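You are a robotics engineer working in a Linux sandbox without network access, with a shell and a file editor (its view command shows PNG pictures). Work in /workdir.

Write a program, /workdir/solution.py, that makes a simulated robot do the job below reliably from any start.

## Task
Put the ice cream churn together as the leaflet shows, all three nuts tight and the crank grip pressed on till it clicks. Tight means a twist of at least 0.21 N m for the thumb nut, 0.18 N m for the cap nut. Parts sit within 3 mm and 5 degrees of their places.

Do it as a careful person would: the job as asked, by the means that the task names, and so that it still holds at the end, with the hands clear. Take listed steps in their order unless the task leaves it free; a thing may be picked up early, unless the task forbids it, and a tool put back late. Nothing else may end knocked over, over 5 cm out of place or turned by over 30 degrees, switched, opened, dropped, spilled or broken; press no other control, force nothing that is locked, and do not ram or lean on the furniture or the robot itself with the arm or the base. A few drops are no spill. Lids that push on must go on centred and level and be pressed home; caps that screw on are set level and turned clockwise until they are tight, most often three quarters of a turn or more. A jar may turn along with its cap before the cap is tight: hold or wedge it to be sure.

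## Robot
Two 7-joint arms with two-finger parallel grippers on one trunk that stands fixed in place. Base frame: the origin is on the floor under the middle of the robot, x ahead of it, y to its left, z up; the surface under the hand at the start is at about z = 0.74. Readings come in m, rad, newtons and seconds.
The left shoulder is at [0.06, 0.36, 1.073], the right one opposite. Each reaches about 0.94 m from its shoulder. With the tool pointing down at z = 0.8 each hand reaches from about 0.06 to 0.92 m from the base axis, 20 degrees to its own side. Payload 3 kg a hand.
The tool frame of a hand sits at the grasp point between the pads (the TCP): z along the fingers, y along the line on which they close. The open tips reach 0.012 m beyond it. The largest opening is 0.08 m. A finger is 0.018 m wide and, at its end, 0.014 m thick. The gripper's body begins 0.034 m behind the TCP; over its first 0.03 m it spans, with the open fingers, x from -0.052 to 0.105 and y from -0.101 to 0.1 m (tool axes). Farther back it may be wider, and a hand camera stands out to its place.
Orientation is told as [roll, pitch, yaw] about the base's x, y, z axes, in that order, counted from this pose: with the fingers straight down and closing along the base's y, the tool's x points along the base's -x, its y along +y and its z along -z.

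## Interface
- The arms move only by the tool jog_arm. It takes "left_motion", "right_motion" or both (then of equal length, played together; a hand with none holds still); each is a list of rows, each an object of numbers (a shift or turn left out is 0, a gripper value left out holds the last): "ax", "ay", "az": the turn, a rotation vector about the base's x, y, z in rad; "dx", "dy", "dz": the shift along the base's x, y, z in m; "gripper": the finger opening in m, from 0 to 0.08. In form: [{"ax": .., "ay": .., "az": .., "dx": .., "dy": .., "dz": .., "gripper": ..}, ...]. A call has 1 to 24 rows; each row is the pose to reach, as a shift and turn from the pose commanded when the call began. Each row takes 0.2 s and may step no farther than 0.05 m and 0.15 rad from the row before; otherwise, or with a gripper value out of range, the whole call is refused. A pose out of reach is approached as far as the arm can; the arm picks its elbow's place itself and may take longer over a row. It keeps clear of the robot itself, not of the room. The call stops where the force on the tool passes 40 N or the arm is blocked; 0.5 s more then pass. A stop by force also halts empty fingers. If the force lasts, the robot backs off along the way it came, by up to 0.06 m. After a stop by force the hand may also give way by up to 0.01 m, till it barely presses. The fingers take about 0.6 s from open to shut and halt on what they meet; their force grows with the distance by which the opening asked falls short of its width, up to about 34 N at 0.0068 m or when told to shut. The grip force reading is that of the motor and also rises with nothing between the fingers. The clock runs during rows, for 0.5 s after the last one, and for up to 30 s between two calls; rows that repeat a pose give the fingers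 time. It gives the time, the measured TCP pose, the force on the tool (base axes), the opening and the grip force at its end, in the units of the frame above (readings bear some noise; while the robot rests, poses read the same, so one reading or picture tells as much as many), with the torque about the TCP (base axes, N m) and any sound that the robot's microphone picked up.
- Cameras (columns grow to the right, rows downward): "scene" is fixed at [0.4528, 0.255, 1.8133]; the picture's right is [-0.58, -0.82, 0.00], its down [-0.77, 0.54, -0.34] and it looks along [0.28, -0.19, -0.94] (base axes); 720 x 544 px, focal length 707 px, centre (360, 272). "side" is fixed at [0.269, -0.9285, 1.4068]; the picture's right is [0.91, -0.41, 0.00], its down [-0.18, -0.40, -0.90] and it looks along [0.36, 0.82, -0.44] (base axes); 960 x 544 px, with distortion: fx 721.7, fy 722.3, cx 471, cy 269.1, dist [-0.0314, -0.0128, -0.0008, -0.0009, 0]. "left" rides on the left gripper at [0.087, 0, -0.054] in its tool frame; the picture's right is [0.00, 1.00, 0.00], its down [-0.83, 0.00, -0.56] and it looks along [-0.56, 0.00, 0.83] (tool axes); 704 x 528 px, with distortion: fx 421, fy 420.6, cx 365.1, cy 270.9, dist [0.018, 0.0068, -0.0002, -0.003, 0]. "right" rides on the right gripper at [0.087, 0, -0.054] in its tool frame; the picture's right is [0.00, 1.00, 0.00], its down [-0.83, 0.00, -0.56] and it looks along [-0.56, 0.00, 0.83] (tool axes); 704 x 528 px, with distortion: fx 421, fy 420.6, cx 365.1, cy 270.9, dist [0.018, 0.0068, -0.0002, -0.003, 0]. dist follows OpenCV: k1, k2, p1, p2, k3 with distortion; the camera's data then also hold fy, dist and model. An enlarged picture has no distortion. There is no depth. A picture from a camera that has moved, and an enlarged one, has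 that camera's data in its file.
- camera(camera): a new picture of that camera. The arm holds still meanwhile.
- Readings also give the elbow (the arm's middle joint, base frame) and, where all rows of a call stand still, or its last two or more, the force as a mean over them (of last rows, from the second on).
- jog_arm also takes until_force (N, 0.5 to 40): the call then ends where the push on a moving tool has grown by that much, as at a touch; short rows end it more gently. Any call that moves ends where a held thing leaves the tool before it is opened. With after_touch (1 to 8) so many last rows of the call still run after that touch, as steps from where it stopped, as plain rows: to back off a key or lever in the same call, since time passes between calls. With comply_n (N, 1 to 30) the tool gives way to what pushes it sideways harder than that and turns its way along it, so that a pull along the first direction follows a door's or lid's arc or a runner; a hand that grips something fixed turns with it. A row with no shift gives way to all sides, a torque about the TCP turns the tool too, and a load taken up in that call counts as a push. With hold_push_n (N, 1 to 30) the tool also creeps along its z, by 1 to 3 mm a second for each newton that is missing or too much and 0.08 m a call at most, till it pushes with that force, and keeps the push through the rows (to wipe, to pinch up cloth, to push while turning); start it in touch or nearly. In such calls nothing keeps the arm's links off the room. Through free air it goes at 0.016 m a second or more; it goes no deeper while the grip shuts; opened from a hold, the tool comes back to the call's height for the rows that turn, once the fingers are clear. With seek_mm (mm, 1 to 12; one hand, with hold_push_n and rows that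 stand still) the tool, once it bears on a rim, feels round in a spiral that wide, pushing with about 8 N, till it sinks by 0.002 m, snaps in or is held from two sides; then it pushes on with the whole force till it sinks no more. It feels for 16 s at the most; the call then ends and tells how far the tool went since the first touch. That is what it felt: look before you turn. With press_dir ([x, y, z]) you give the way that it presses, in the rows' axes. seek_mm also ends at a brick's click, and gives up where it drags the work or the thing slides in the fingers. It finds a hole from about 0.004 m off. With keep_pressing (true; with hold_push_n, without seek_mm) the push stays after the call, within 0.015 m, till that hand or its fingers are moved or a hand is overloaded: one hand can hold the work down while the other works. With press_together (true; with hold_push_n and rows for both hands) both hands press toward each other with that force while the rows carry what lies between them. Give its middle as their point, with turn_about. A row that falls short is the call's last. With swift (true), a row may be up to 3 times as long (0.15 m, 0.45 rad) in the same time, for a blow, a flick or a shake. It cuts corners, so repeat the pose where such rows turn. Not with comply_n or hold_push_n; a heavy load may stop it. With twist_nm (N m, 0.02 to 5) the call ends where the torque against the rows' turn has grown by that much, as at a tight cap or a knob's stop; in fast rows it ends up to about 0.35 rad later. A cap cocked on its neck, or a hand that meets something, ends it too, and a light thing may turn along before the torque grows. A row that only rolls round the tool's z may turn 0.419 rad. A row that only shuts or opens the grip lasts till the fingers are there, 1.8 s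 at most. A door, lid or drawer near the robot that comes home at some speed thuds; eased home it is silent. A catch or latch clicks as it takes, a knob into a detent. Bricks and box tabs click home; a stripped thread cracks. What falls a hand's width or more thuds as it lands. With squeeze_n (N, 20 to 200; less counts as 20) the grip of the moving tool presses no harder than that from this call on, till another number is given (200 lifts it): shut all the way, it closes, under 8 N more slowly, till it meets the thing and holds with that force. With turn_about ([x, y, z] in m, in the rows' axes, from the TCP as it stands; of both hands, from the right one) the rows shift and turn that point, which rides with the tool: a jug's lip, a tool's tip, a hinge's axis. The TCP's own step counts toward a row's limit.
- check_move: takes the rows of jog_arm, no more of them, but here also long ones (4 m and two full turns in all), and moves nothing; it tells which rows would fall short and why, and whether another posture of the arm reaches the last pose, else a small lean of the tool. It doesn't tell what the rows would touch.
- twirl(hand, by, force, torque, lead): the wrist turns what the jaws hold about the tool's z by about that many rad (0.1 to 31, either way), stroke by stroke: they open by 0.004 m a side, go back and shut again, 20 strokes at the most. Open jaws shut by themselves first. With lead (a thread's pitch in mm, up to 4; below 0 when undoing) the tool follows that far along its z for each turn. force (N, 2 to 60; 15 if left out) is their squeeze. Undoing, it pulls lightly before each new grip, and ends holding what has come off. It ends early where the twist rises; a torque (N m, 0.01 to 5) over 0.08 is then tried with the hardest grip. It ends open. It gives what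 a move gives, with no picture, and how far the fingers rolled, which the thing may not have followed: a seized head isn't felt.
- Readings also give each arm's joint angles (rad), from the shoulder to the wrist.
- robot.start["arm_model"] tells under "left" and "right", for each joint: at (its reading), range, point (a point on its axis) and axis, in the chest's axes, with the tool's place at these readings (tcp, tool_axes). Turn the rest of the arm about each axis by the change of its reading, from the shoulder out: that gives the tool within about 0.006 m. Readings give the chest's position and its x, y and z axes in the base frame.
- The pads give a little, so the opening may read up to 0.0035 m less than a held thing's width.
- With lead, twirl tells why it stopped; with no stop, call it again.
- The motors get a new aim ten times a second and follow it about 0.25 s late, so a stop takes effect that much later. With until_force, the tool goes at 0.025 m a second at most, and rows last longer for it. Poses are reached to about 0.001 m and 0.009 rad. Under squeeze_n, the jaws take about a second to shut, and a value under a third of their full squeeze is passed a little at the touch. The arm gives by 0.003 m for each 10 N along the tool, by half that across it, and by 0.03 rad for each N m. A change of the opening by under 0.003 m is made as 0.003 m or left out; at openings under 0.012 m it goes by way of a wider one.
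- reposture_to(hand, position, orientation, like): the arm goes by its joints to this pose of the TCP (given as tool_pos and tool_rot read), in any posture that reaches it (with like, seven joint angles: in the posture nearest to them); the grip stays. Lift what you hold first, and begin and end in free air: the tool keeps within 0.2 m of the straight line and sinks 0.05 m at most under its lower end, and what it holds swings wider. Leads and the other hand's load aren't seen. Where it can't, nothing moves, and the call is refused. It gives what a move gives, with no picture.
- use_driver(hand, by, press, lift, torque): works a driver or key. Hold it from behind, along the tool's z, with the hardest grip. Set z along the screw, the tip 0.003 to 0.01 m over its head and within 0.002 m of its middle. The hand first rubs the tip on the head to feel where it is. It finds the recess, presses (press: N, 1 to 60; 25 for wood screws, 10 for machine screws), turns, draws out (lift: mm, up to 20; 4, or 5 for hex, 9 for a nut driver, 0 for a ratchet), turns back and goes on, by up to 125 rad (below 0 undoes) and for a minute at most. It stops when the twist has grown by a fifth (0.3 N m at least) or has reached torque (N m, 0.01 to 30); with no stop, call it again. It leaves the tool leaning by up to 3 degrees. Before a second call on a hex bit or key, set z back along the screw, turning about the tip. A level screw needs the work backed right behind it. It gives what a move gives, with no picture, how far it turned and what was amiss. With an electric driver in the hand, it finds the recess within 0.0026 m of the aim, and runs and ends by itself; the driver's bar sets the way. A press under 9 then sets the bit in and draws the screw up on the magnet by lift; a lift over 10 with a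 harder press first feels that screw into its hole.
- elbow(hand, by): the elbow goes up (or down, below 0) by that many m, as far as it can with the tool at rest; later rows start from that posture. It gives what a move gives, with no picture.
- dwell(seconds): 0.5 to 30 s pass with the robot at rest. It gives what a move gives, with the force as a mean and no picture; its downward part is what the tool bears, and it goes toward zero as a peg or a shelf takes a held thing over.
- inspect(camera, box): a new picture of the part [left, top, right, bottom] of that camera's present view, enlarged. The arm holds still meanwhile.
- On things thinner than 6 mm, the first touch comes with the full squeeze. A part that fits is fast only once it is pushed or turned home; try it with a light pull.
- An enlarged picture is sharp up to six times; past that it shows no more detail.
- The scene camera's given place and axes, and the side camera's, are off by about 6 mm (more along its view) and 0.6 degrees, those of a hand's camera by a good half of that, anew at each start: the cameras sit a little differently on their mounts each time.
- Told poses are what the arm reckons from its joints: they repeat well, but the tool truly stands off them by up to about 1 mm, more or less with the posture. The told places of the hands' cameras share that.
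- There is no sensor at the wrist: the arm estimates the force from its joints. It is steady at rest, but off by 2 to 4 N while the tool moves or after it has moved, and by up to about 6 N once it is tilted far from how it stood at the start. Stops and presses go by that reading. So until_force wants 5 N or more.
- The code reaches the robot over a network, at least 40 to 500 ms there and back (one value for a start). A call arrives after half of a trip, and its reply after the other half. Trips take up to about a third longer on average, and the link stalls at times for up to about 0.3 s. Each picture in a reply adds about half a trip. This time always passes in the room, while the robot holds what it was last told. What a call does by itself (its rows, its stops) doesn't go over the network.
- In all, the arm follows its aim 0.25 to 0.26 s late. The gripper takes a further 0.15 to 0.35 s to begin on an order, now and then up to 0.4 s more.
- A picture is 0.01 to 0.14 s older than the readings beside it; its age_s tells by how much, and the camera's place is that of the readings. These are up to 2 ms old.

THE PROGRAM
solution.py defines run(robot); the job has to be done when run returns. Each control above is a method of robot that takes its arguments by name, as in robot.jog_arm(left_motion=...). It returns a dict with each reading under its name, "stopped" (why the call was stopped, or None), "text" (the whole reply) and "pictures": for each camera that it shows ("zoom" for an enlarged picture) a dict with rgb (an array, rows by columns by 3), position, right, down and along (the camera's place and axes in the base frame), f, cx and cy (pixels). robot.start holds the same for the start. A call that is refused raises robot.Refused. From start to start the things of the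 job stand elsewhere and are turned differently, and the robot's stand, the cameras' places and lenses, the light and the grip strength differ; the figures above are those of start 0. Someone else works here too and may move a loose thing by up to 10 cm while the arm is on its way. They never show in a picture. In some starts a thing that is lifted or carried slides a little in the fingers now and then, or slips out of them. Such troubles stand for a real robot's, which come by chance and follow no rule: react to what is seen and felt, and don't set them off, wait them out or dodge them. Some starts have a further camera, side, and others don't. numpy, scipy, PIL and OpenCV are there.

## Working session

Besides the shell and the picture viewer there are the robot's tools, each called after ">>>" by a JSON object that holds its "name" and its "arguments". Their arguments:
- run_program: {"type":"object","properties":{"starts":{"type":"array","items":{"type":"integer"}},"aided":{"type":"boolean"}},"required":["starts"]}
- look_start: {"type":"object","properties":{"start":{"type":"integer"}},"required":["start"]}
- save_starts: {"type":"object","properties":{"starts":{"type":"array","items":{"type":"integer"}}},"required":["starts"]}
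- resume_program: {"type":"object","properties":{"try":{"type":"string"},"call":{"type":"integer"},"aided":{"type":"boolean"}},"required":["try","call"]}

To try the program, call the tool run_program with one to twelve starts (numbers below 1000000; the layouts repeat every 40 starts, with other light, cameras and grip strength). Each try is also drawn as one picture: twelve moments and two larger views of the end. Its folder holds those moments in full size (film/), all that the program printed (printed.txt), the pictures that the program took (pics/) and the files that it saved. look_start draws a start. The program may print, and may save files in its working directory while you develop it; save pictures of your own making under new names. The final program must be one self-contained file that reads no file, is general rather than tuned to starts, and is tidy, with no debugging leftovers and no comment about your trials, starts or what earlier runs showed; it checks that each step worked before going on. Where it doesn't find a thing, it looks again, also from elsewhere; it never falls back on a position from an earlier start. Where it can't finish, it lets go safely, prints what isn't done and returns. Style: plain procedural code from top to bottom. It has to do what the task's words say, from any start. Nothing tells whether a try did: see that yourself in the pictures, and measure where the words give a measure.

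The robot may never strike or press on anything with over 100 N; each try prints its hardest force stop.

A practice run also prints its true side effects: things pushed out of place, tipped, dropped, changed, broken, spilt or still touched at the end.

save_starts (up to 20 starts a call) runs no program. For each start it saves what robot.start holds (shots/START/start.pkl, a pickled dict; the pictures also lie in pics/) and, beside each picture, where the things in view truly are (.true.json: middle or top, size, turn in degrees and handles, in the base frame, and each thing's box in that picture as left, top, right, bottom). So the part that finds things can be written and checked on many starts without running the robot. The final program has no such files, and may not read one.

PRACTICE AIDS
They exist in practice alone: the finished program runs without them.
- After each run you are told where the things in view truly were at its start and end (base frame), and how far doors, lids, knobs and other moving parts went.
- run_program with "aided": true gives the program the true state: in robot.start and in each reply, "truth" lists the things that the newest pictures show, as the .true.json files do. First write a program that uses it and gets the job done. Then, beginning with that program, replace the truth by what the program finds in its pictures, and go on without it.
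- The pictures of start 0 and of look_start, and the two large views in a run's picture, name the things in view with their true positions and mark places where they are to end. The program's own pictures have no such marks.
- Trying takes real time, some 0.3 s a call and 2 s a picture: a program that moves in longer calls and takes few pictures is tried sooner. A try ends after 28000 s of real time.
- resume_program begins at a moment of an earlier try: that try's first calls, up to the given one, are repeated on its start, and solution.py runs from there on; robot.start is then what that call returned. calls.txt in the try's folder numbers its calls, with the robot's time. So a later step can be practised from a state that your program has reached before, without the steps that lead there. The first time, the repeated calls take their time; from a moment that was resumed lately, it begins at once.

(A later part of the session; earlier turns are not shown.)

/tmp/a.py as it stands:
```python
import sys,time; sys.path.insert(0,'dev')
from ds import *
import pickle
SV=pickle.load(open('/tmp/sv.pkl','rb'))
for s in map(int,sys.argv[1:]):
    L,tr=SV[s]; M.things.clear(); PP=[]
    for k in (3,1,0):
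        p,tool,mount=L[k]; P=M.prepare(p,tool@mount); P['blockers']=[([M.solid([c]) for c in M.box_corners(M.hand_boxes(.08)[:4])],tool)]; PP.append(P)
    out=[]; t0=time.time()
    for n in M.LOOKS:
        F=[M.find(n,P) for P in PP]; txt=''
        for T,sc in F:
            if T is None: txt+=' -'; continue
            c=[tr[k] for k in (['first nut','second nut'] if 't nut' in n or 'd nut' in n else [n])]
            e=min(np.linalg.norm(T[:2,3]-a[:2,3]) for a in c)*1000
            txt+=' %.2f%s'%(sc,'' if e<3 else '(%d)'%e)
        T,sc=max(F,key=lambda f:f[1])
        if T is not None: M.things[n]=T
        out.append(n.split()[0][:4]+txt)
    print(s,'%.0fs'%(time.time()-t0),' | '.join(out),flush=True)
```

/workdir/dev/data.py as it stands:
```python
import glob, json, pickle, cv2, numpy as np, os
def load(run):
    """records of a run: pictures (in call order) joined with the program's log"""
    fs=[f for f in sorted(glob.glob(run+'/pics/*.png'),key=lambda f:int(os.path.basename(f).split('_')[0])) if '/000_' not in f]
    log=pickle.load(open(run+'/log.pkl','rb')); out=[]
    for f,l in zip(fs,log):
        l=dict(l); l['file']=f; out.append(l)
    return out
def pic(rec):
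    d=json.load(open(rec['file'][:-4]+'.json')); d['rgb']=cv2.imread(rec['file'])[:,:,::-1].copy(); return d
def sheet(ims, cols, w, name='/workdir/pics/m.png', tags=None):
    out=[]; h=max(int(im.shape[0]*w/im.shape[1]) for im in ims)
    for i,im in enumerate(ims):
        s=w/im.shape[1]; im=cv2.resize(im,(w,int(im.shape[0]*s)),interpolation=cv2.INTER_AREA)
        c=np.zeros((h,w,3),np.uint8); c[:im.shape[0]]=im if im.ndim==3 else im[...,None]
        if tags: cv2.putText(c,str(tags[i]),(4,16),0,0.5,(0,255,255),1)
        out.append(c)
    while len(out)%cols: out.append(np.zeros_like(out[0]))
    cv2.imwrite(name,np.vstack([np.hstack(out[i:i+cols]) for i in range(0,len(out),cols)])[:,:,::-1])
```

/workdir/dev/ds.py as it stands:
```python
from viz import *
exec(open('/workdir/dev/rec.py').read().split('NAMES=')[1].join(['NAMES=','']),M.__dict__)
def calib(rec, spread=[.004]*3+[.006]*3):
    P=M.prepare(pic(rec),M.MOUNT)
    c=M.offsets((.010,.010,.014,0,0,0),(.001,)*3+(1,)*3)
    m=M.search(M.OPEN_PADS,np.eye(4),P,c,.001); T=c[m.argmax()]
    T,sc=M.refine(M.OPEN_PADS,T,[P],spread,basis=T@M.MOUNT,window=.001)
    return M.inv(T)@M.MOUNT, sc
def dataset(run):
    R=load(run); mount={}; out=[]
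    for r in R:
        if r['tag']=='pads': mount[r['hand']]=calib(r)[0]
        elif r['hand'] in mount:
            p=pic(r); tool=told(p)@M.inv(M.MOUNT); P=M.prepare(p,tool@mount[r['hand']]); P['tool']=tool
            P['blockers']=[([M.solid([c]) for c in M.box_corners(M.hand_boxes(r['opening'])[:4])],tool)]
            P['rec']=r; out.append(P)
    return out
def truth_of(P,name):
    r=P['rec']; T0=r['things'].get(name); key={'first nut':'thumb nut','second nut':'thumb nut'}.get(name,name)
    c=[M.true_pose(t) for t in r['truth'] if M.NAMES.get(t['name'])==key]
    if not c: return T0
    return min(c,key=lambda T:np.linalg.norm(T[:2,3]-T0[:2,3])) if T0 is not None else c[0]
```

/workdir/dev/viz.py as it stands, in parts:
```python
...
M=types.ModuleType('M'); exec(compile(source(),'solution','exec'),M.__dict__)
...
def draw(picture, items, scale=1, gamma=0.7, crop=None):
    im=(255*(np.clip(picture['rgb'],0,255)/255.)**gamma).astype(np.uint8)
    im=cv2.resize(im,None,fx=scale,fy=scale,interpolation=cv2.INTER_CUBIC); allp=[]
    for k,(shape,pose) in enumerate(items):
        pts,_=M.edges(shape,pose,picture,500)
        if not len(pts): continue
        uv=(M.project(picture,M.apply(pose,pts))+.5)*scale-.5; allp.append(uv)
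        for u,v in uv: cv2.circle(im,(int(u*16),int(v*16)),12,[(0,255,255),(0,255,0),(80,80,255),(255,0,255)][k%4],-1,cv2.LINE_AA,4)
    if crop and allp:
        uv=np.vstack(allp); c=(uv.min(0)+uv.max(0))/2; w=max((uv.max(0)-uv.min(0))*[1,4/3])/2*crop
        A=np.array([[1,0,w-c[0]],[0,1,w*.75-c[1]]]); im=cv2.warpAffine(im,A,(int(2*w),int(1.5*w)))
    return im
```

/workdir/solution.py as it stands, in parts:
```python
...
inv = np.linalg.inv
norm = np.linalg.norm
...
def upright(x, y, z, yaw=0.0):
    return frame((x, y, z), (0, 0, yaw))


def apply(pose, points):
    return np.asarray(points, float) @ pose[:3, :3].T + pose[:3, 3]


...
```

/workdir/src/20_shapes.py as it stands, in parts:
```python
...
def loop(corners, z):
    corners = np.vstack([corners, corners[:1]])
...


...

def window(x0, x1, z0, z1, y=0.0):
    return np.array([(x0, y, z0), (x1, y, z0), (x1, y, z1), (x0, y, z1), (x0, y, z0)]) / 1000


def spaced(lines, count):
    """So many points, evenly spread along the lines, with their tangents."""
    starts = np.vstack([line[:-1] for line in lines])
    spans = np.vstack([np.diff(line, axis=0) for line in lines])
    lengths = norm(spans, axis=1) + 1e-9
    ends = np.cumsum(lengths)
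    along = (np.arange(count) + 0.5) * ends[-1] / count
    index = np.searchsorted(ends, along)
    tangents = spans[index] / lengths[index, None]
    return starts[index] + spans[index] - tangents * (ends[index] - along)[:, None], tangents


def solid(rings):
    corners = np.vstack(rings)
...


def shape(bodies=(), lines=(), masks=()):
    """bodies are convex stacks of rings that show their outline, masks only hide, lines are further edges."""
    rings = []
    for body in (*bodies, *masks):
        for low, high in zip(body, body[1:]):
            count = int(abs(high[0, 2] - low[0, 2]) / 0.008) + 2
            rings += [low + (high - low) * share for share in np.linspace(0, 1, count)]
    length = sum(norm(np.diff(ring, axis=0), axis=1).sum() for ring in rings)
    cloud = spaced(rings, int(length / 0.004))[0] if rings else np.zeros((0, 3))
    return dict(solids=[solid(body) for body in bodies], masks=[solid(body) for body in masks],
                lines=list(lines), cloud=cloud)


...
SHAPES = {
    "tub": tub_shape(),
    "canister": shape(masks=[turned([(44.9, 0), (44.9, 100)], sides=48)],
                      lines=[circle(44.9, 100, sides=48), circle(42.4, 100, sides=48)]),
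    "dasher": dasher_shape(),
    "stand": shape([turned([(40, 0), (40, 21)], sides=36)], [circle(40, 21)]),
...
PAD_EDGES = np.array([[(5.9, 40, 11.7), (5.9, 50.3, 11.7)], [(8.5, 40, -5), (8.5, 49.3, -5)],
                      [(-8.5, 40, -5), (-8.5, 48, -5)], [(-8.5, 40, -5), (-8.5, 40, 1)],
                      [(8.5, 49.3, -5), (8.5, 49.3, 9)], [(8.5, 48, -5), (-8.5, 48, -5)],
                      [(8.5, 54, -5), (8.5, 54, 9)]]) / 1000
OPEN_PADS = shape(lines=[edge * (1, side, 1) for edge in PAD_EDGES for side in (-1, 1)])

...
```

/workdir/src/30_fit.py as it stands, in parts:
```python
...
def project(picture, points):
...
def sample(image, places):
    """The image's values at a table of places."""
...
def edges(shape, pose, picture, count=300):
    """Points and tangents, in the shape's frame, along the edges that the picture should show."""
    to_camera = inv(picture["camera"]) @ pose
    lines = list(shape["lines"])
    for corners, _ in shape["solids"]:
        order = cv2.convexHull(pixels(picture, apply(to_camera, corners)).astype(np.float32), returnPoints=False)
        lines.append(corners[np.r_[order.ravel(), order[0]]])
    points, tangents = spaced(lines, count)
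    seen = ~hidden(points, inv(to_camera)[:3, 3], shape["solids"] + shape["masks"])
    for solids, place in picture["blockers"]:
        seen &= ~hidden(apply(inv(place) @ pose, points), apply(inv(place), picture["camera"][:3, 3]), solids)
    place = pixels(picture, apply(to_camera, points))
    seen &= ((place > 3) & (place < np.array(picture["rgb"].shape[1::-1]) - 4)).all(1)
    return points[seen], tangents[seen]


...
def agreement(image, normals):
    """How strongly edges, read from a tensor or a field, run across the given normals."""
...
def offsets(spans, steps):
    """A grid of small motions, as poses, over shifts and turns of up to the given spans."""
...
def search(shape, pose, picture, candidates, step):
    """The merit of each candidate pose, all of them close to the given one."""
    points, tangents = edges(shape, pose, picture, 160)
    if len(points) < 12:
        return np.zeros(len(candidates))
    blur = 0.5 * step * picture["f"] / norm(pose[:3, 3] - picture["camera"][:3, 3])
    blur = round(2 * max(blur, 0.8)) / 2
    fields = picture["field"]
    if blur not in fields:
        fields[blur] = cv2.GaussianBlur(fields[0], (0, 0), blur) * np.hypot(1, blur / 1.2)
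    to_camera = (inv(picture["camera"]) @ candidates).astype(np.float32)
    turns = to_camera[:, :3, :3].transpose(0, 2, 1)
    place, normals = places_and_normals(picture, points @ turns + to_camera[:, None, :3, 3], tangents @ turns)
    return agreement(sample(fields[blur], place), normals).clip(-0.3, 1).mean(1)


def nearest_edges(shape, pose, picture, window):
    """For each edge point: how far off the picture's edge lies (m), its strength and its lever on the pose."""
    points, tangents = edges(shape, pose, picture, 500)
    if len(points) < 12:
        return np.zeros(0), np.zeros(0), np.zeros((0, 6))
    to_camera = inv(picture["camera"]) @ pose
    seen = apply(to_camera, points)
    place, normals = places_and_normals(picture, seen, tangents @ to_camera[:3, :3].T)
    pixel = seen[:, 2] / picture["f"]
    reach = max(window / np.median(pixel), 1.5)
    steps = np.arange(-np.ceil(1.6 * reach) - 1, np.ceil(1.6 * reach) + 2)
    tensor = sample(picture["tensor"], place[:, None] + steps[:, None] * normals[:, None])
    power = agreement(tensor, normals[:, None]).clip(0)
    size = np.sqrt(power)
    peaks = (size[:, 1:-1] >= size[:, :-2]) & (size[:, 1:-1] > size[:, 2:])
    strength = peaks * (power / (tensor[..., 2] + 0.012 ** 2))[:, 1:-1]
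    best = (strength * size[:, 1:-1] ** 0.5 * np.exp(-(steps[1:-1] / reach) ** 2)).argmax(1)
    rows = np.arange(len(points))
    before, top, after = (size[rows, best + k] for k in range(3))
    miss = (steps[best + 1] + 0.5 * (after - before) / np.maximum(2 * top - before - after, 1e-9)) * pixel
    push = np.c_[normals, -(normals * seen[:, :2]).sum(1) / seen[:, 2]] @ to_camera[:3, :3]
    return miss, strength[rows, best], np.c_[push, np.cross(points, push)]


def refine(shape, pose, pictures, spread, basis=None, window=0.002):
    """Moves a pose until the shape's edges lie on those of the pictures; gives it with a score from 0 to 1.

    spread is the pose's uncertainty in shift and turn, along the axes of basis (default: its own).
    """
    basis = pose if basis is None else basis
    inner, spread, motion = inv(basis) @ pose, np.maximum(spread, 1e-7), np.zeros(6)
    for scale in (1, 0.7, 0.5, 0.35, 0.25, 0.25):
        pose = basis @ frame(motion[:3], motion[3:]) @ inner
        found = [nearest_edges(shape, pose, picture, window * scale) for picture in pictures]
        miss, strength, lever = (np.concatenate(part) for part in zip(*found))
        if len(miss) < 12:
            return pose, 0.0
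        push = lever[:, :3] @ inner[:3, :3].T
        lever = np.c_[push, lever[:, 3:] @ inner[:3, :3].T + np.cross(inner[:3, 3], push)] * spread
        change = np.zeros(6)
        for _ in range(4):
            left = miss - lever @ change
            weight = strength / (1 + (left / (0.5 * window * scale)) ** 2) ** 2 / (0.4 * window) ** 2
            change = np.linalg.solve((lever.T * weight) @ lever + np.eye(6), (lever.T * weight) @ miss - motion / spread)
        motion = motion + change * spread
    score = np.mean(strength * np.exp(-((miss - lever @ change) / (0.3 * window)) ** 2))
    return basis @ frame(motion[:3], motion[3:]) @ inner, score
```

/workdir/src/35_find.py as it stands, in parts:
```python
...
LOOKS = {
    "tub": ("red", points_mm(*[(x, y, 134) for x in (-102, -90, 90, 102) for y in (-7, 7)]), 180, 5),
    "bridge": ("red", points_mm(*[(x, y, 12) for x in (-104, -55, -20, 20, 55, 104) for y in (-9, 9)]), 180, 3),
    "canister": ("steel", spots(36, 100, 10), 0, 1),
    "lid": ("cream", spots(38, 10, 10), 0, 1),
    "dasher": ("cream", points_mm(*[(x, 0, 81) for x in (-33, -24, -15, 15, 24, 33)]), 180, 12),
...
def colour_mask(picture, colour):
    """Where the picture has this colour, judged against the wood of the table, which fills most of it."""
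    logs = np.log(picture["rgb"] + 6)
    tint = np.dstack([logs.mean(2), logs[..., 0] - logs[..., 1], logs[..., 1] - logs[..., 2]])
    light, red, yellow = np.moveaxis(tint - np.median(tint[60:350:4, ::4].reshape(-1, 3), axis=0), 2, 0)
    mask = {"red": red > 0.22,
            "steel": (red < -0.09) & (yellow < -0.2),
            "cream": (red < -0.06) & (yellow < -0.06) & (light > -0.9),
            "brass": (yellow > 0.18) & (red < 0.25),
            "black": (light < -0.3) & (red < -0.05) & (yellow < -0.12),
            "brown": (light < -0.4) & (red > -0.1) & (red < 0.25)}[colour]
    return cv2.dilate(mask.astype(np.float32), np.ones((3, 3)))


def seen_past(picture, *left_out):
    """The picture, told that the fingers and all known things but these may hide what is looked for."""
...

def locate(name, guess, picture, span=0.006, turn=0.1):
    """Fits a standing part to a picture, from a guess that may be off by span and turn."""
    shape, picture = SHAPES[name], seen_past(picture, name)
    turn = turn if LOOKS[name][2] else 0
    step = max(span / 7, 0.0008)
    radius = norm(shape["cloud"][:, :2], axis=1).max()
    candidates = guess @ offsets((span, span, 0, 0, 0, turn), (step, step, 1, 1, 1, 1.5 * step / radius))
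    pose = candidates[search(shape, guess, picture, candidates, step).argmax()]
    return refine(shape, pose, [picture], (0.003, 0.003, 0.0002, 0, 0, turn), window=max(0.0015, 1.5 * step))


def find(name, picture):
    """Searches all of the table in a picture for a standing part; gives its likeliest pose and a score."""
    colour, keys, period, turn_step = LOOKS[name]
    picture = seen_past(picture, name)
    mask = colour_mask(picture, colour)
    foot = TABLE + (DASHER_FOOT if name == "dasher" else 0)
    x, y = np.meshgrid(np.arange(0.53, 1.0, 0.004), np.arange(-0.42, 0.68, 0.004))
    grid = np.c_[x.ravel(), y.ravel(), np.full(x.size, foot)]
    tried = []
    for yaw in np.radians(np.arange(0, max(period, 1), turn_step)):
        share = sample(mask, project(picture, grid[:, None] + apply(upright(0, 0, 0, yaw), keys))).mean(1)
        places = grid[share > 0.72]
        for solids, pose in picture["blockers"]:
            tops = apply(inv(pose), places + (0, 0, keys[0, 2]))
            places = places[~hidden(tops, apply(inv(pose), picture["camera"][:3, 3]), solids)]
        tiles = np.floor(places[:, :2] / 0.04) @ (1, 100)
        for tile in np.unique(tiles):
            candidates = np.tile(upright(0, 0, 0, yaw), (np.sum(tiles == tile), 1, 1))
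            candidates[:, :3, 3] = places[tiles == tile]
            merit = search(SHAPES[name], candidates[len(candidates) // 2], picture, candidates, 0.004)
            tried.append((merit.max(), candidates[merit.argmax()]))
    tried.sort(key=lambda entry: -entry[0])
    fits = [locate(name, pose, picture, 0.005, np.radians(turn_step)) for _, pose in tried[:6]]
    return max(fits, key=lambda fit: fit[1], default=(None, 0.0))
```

View /workdir/pics/m.png

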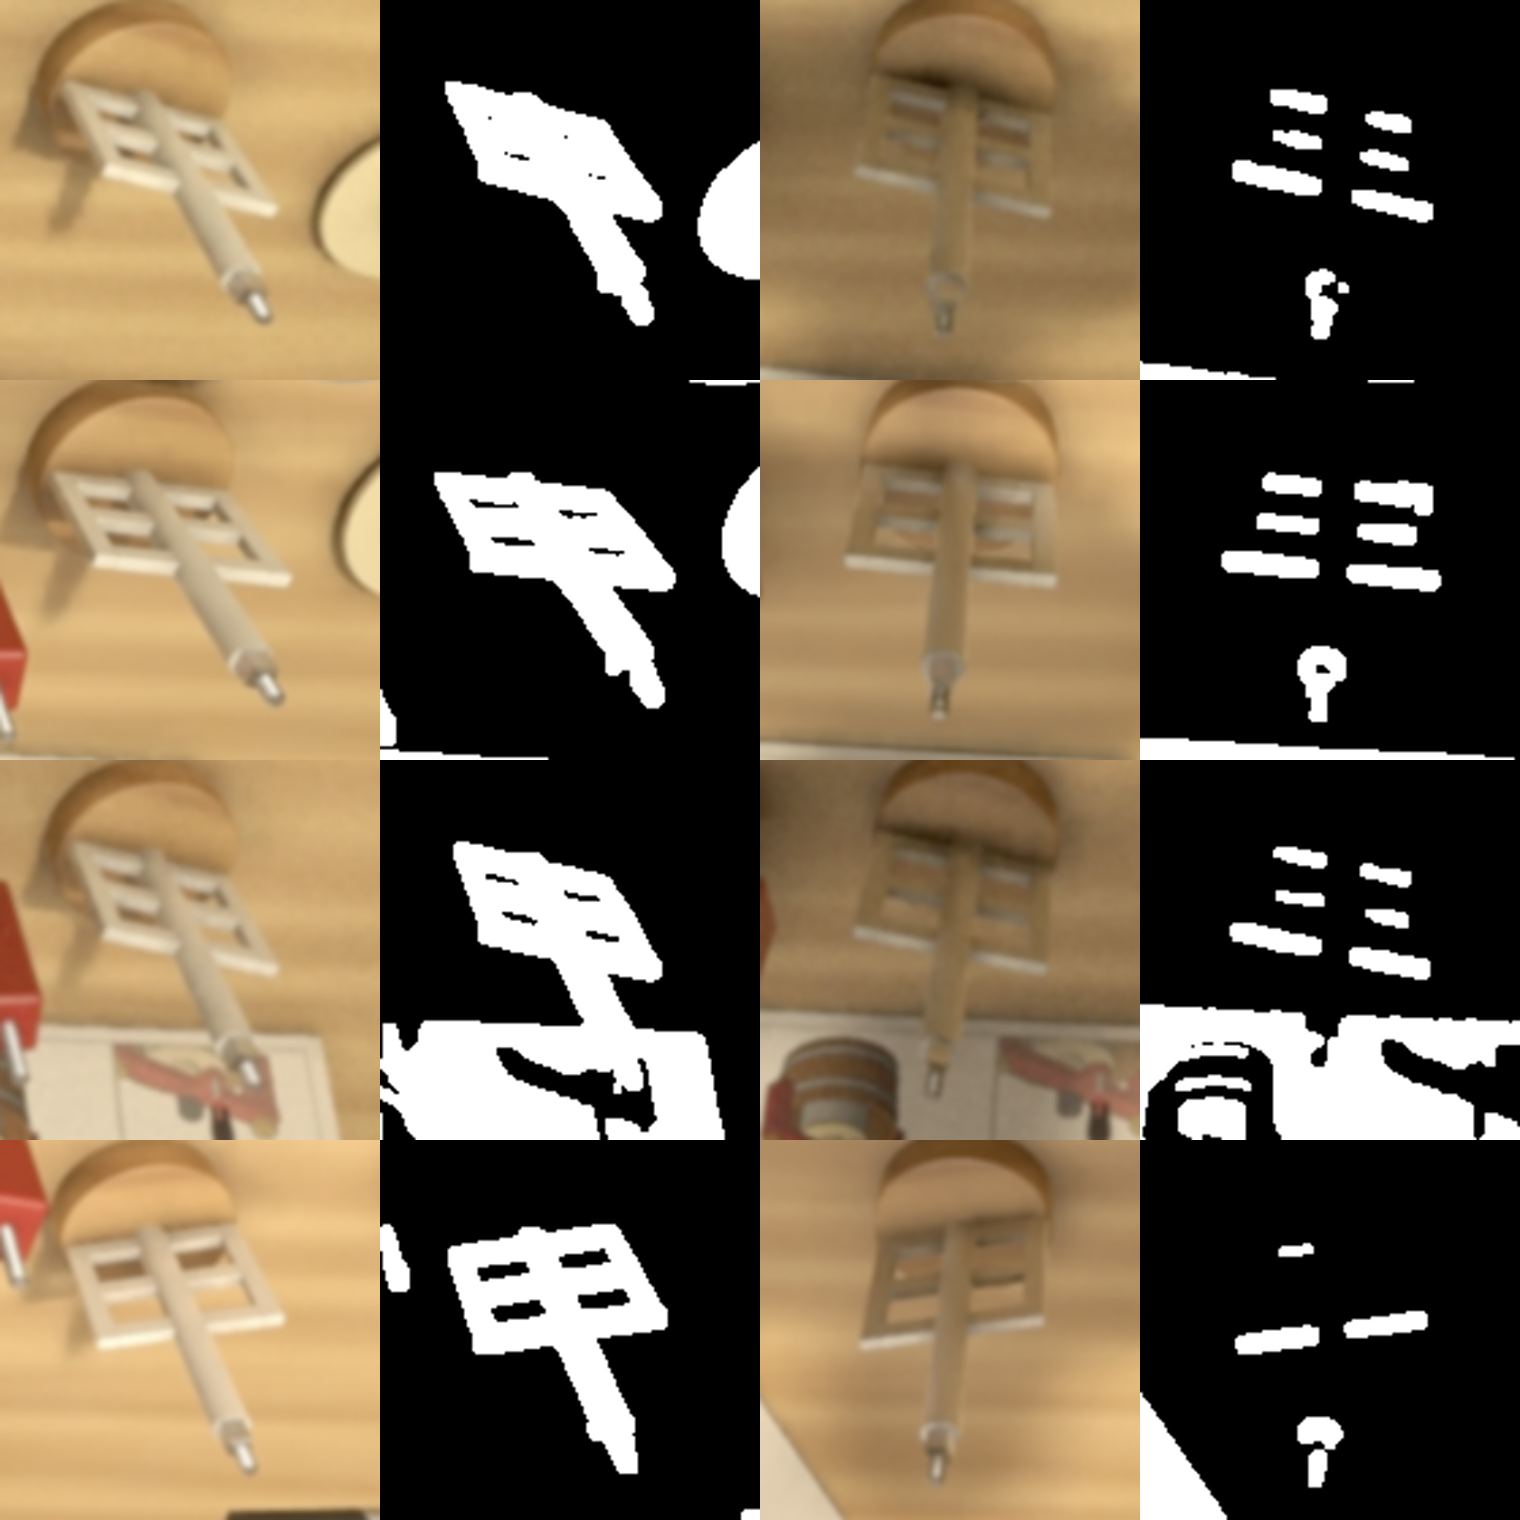

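```bash
cd /workdir; python3 - <<'EOF'
s=open('/workdir/src/30_fit.py').read()
s=s.replace('''    """Points and tangents, in the shape's frame, along the edges that the picture should show."""''','''    """Points and tangents, in the shape's frame, along the edges that the picture should show, and their share."""''')
s=s.replace('''    for solids, place in picture["blockers"]:
        seen &=''','''    facing = seen.sum()
    for solids, place in picture["blockers"]:
        seen &=''')
s=s.replace("    return points[seen], tangents[seen]\n","    return points[seen], tangents[seen], seen.sum() / max(facing, 1)\n")
s=s.replace("points, tangents = edges(shape, pose, picture, 160)","points, tangents, share = edges(shape, pose, picture, 200)")
s=s.replace("return agreement(sample(fields[blur], place), normals).clip(-0.3, 1).mean(1)","return share * agreement(sample(fields[blur], place), normals).clip(-0.3, 1).mean(1)")
s=s.replace("points, tangents = edges(shape, pose, picture, 500)","points, tangents, _ = edges(shape, pose, picture, 500)")
open('/workdir/src/30_fit.py','w').write(s)
s=open('/workdir/src/35_find.py').read()
s=s.replace('''    fits = [locate(name, pose, picture, 0.005, np.radians(turn_step)) for _, pose in tried[:6]]
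    return max(''','''    fits = [locate(name, pose, picture, 0.005, np.radians(turn_step)) for _, pose in tried[:8]]
    fits = [(pose, score * edges(SHAPES[name], pose, picture)[2]) for pose, score in fits]
    return max(''')
s=s.replace('''    shape, picture = SHAPES[name], seen_past(picture, name)
''','''    shape = SHAPES[name]
''')
open('/workdir/src/35_find.py','w').write(s)
s=open('/workdir/dev/viz.py').read().replace("pts,_=M.edges","pts,_,_=M.edges"); open('/workdir/dev/viz.py','w').write(s)
EOF
(python3 /tmp/a.py 0 1 2 3 4 5 > /tmp/t1.txt 2>&1 &  python3 /tmp/a.py 6 7 8 9 10 11 > /tmp/t2.txt 2>&1; wait); cat /tmp/t1.txt /tmp/t2.txt
```

```text
0 24s tub 0.43 0.12(21) 0.11(143) | brid 0.67 0.06(59) 0.59 | cani 0.61 0.75 0.08(539) | lid 0.37 0.42 0.08(615) | dash 0.39 0.30 0.32(536) | cran 0.52 0.10(402) 0.49 | firs 0.58 0.13(465) 0.61 | seco 0.58 0.13(465) 0.56 | cap 0.56 - 0.54 | grip 0.45 0.26(431) 0.39
1 24s tub 0.34 0.33 0.09(84) | brid 0.60 0.04(334) 0.78 | cani 0.68 0.72 0.08(339) | lid 0.29(8) 0.33(7) - | dash 0.44(4) 0.34(3) 0.12(262) | cran 0.50(8) 0.15(243) 0.46 | firs 0.52(4) 0.15(300) 0.59 | seco 0.52(4) 0.15(300) 0.55 | cap 0.57(4) 0.17(493) 0.67 | grip 0.37(5) 0.29(581) 0.46(3)
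2 28s tub 0.45 0.33 0.09(107) | brid 0.53(4) 0.06(205) 0.64 | cani 0.60 0.62 0.14(478) | lid 0.40 0.40 0.09(559) | dash 0.41 0.31 0.20(429) | cran 0.49(5) 0.23(137) 0.53(3) | firs 0.53 0.19(422) 0.61 | seco 0.42(3) 0.19(422) 0.58 | cap 0.43(4) 0.20(326) 0.53 | grip 0.31(3) 0.22(509) 0.40
3 30s tub 0.32(4) 0.30(5) 0.09(167) | brid 0.77 0.05(297) 0.78 | cani 0.68 0.39 0.10(467) | lid 0.43 0.46 0.08(502) | dash 0.40 0.37 0.16(382) | cran 0.52 0.21(226) 0.48 | firs 0.67 0.44 0.54 | seco 0.59 0.19(8) 0.55 | cap 0.60 0.20(541) 0.71 | grip 0.55 0.20(234) 0.65
4 27s tub 0.46 0.39 0.08(19) | brid 0.45(4) 0.38(3) 0.77 | cani 0.82 0.80 0.09(311) | lid 0.44 0.44 0.07(432) | dash 0.37(3) 0.30(3) 0.13(356) | cran 0.55(4) 0.23(174) 0.52 | firs 0.54 0.15(419) 0.69 | seco 0.53 0.15(419) 0.59 | cap 0.63 0.14(457) 0.62 | grip 0.39(4) 0.27(529) 0.57
5 28s tub 0.37(3) 0.32(3) 0.08(154) | brid 0.63 0.05(119) 0.68 | cani 0.64 0.60 0.07(304) | lid 0.45 0.46 0.07(454) | dash 0.39 0.28 0.14(326) | cran 0.50 0.17(335) 0.47 | firs 0.51 0.16(450) 0.57 | seco 0.51 0.16(450) 0.54 | cap 0.51 0.23(445) 0.58 | grip 0.34 0.24(571) 0.51
6 25s tub 0.42 0.09(42) 0.08(147) | brid 0.66 - 0.68 | cani 0.70 0.69 0.14(429) | lid 0.39(3) 0.43 0.11(352) | dash 0.42 0.15(166) 0.20(368) | cran 0.58 0.10(361) 0.54 | firs 0.56 0.10(501) 0.61 | seco 0.41 0.10(501) 0.57 | cap 0.58 0.16(279) 0.65 | grip 0.42 0.16(487) 0.65
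7 24s tub 0.51 0.46 0.08(157) | brid 0.65(5) 0.04(194) 0.65 | cani 0.63 0.80 0.10(354) | lid 0.34(5) 0.36(5) - | dash 0.46(3) 0.39(3) 0.18(415) | cran 0.51(8) 0.34(9) 0.46 | firs 0.55(3) 0.09(322) 0.62 | seco 0.55(3) 0.09(322) 0.61 | cap 0.54(4) 0.17(457) 0.53 | grip 0.35(5) 0.26(625) 0.39
8 25s tub 0.52 0.29 0.07(120) | brid 0.67(3) 0.04(193) 0.54(3) | cani 0.64 0.74 0.08(431) | lid 0.37(3) 0.38(3) 0.06(581) | dash 0.41 0.28 0.17(432) | cran 0.52(5) 0.10(4) 0.48(7) | firs 0.52 0.11(474) 0.70 | seco 0.52 0.11(474) 0.57 | cap 0.51(3) 0.15(404) 0.52(4) | grip 0.40 0.21(517) 0.57
9 30s tub 0.44 0.44 0.07(165) | brid 0.56 0.29(3) 0.53(4) | cani 0.79 0.33(4) 0.09(474) | lid 0.11(417) 0.28(5) 0.09(576) | dash 0.47(3) 0.31(171) 0.18(453) | cran 0.55(6) 0.23(185) 0.53(7) | firs 0.61 0.15(213) 0.63 | seco 0.52(3) 0.15(213) 0.61(3) | cap 0.57(4) 0.17(488) 0.49(3) | grip 0.42(4) 0.31(594) 0.45(4)
10 25s tub 0.33(4) 0.12(20) 0.19 | brid 0.81 0.04(139) 0.64(3) | cani 0.77 0.80 0.10(477) | lid 0.28 0.53 - | dash 0.43 0.38(3) 0.15(385) | cran 0.38 0.12(366) 0.47(4) | firs 0.60 0.10(453) 0.67 | seco 0.60 0.10(453) 0.55 | cap 0.60 0.14(496) 0.52 | grip 0.52 0.20(550) 0.40
11 26s tub 0.43 0.36 0.09(112) | brid 0.62 0.15(101) 0.69 | cani 0.79 0.33(3) 0.12(481) | lid 0.39 0.42 - | dash 0.50 0.35 0.19(497) | cran 0.51(3) 0.11(307) 0.51 | firs 0.55 0.10(494) 0.59 | seco 0.45 0.10(494) 0.50 | cap 0.52 0.15(455) 0.60 | grip 0.40 0.23(520) 0.62
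```

```bash
cd /workdir
python3 - <<'EOF'
s=open('/workdir/src/30_fit.py').read()
s=s.replace('''    score = np.mean(strength * np.exp(-((miss - lever @ change) / (0.3 * window)) ** 2))
''','''    slack = max(0.3 * window, 1.2 * norm(pose[:3, 3] - picture["camera"][:3, 3]) / picture["f"])
    score = np.mean(strength * np.exp(-((miss - lever @ change) / slack) ** 2))
''')
s=s.replace('def refine(shape, pose, pictures, spread, basis=None, window=0.002):','def refine(shape, pose, picture, spread, basis=None, window=0.0015):')
s=s.replace('''        found = [nearest_edges(shape, pose, picture, window * scale) for picture in pictures]
        miss, strength, lever = (np.concatenate(part) for part in zip(*found))
''','''        miss, strength, lever = nearest_edges(shape, pose, picture, window * scale)
''').replace("those of the pictures;","those of the picture;")
s+='''def fit(shape, guess, picture, spans, step=0.001, basis=None, spread=None):
    """Searches round a guess, as far as the spans of shift and turn along the axes of basis, and refines the best."""
    basis = guess if basis is None else basis
    points = apply(inv(basis) @ guess, edges(shape, guess, picture)[0])
    levers = [max(norm(np.cross(axis, points), axis=1).max(initial=0), 0.004) for axis in np.eye(3)]
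    motions = offsets(spans, [step] * 3 + [1.2 * step / lever for lever in levers])
    best = basis @ motions[search(shape, guess, picture, basis @ motions @ inv(basis) @ guess, step).argmax()]
    spread = np.maximum(np.multiply(spans, 0.5), (0.0003, 0.0003, 0.0003, 0, 0, 0)) if spread is None else spread
    return refine(shape, best @ inv(basis) @ guess, picture, spread, best, max(0.0015, 1.5 * step))


'''
open('/workdir/src/30_fit.py','w').write(s)
s=open('/workdir/src/35_find.py').read()
a=s.index('def locate'); b=s.index('def find')
s=s[:a]+'''def locate(name, guess, picture, span=0.006, turn=0.1):
    """Fits a standing part to a picture, from a guess that may be off by span and turn."""
    turn = turn if LOOKS[name][2] else 0
    return fit(SHAPES[name], guess, seen_past(picture, name), (span, span, 0, 0, 0, turn), max(span / 8, 0.001))


'''+s[b:]
s=s.replace('''    picture = seen_past(picture, name)
    mask = colour_mask(picture, colour)
''','''    view = seen_past(picture, name)
    mask, wood = colour_mask(picture, colour), colour_mask(picture, "wood")
    around = 1.05 * spaced([SHAPES[name]["footprint"]], 16)[0]
    around *= 1 + 0.008 / norm(around, axis=1, keepdims=True)
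''')
s=s.replace('''        share = sample(mask, project(picture, grid[:, None] + apply(upright(0, 0, 0, yaw), keys))).mean(1)
        places = grid[share > 0.72]
        for solids, pose in picture["blockers"]:''','''        places = grid
        for image, points, least in ((mask, keys[:2], 0.4), (mask, keys, 0.72), (wood, around, 0.45)):
            if len(places):
                shown = project(picture, places[:, None] + apply(upright(0, 0, 0, yaw), points))
                places = places[sample(image, shown).mean(1) > least]
        for solids, pose in view["blockers"]:''')
s=s.replace("candidates[len(candidates) // 2], picture, candidates","candidates[len(candidates) // 2], view, candidates").replace("edges(SHAPES[name], pose, picture)[2]","edges(SHAPES[name], pose, view)[2]")
s=s.replace('''    mask = {"red": red > 0.22,''','''    mask = {"wood": (abs(red) < 0.1) & (abs(yellow) < 0.1),
            "red": red > 0.22,''')
open('/workdir/src/35_find.py','w').write(s)
s=open('/workdir/src/20_shapes.py').read()
s=s.replace('''    cloud = spaced(rings, int(length / 0.004))[0] if rings else np.zeros((0, 3))
    return dict(solids=[solid(body) for body in bodies], masks=[solid(body) for body in masks],
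                lines=list(lines), cloud=cloud)''','''    cloud = spaced(rings, int(length / 0.004))[0]
    footprint = loop(1000 * cloud[ConvexHull(cloud[:, :2]).vertices, :2], 0)
    return dict(solids=[solid(body) for body in bodies], masks=[solid(body) for body in masks],
                lines=list(lines), cloud=cloud, footprint=footprint)''')
s=s.replace('''OPEN_PADS = shape(lines=[edge * (1, side, 1) for edge in PAD_EDGES for side in (-1, 1)])''','''OPEN_PADS = dict(lines=[edge * (1, side, 1) for edge in PAD_EDGES for side in (-1, 1)], solids=[], masks=[])''')
a=s.index('def window'); b=s.index('def spaced'); s=s[:a]+s[b:]
open('/workdir/src/20_shapes.py','w').write(s)
s=open('/workdir/dev/ds.py').read().replace('T,[P],spread','T,P,spread'); open('/workdir/dev/ds.py','w').write(s)
s=open('/workdir/dev/tune.py').read().replace(',[P],',',P,'); open('/workdir/dev/tune.py','w').write(s)
EOF
cp /tmp/a.py dev/test_find.py; cp /tmp/sv.pkl dev/sv.pkl; sed -i 's#/tmp/sv.pkl#/workdir/dev/sv.pkl#' dev/test_find.py
(python3 dev/test_find.py 0 1 2 3 4 5 > /tmp/t1.txt 2>&1 &  python3 dev/test_find.py 6 7 8 9 10 11 > /tmp/t2.txt 2>&1; wait); cat /tmp/t1.txt /tmp/t2.txt
```

```text
0 19s tub 0.74 0.28(21) 0.22(143) | brid 0.90 - 0.78 | cani 0.80 0.93 0.22(539) | lid 0.66 0.65 0.17(615) | dash 0.61 0.54 0.59(529) | cran 0.76 0.21(95) 0.69 | firs 0.81 0.23(465) 0.80 | seco 0.80 0.23(465) 0.78 | cap 0.81 - 0.75 | grip 0.83 0.37(431) 0.71
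1 19s tub 0.65 0.56 0.19(84) | brid 0.80 0.10(114) 0.91 | cani 0.91 0.93 - | lid 0.63(8) 0.58(7) - | dash 0.62(4) 0.54(3) 0.23(257) | cran 0.71(8) 0.21(285) 0.73 | firs 0.78(4) 0.29(300) 0.79 | seco 0.76(3) 0.29(300) 0.79 | cap 0.80(4) 0.25(487) 0.83 | grip 0.75(5) 0.37(581) 0.79(3)
2 19s tub 0.68 0.57 0.21(117) | brid 0.82(3) 0.08(53) 0.85 | cani 0.80 0.90 0.30(478) | lid 0.69 0.66 0.19(562) | dash 0.58 0.53 0.40(435) | cran 0.69(5) 0.34(142) 0.74(3) | firs 0.79 0.29(422) 0.80 | seco 0.79 0.29(422) 0.79 | cap 0.69(4) 0.20(431) 0.73 | grip 0.70(3) 0.40(508) 0.76
3 20s tub 0.63(4) 0.61(5) 0.17(167) | brid 0.93 0.06(285) 0.91 | cani 0.85 0.71 0.21(414) | lid 0.69 0.69 0.15(472) | dash 0.62 0.60 0.33(382) | cran 0.79 0.26(188) 0.76 | firs 0.83 0.76 0.77 | seco 0.81 0.33(8) 0.77 | cap 0.85 0.34(465) 0.86 | grip 0.88 0.39(234) 0.85
4 20s tub 0.69 0.61 0.19(17) | brid 0.75(4) 0.57(3) 0.90 | cani 0.95 0.96 0.15(329) | lid 0.70 0.73 - | dash 0.58(3) 0.52(3) 0.23(350) | cran 0.77(4) 0.33(175) 0.75 | firs 0.80 0.28(419) 0.84 | seco 0.80 0.28(419) 0.80 | cap 0.81 0.22(456) 0.81 | grip 0.82(3) 0.39(589) 0.83
5 19s tub 0.67(3) 0.61(3) 0.16(158) | brid 0.88 0.14(125) 0.87 | cani 0.92 0.89 0.19(312) | lid 0.71 0.72 0.16(454) | dash 0.56 0.50 0.30(325) | cran 0.70 0.18(133) 0.73 | firs 0.79 0.25(449) 0.79 | seco 0.79 0.25(449) 0.77 | cap 0.74 0.42(445) 0.81 | grip 0.76 0.35(571) 0.80
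6 19s tub 0.72 0.20(39) 0.19(140) | brid 0.89 - 0.85 | cani 0.87 0.93 0.33(429) | lid 0.69(3) 0.68 0.27(516) | dash 0.65 0.52 0.36(368) | cran 0.77 0.20(491) 0.75 | firs 0.81 0.19(469) 0.80 | seco 0.73 0.19(469) 0.79 | cap 0.83 - 0.83 | grip 0.82 0.35(340) 0.86
7 20s tub 0.75 0.62 0.16(157) | brid 0.86(5) - 0.80 | cani 0.84 0.96 0.17(353) | lid 0.64(5) 0.62(5) - | dash 0.63(3) 0.59(3) 0.38(414) | cran 0.74(7) 0.53(8) 0.72 | firs 0.82(3) 0.15(270) 0.80 | seco 0.81(3) 0.15(270) 0.79 | cap 0.77(4) 0.23(457) 0.70 | grip 0.82(5) 0.35(625) 0.76
8 19s tub 0.74 0.49 0.18(20) | brid 0.90 - 0.78(3) | cani 0.85 0.68(4) 0.24(470) | lid 0.66(3) 0.64(3) 0.16(581) | dash 0.60 0.51(3) 0.39(432) | cran 0.76(5) 0.23(231) 0.70(7) | firs 0.78 0.20(459) 0.84 | seco 0.76 0.20(459) 0.77 | cap 0.75(3) 0.20(398) 0.75(4) | grip 0.67 0.35(517) 0.82
9 19s tub 0.70 0.69 0.17(165) | brid 0.83(4) 0.12(95) 0.78(4) | cani 0.95 0.71(4) 0.24(445) | lid 0.26(323) 0.66(3) 0.18(578) | dash 0.66(3) 0.61 0.42(453) | cran 0.78(6) 0.35(183) 0.69(7) | firs 0.82 0.22(213) 0.82 | seco 0.80(3) 0.22(213) 0.80(3) | cap 0.81(4) 0.23(370) 0.74(3) | grip 0.79(4) 0.46(590) 0.76(4)
10 19s tub 0.64(4) 0.27(20) 0.28 | brid 0.94 - 0.85 | cani 0.86 0.94 0.23(444) | lid 0.36(3) 0.77 - | dash 0.62 0.60(3) 0.38(393) | cran 0.33(51) 0.25(366) 0.71(4) | firs 0.82 0.21(472) 0.83 | seco 0.82 0.21(472) 0.78 | cap 0.82 0.20(496) 0.73 | grip 0.89 0.38(550) 0.75
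11 18s tub 0.69 0.59 0.17(112) | brid 0.89 0.12(101) 0.82 | cani 0.66(4) 0.68(3) 0.28(476) | lid 0.69 0.66 - | dash 0.68 0.53 0.42(497) | cran 0.74(3) 0.21(305) 0.77 | firs 0.82 0.20(363) 0.80 | seco 0.77 0.20(363) 0.75 | cap 0.76 0.24(455) 0.78 | grip 0.81 0.37(522) 0.83
```

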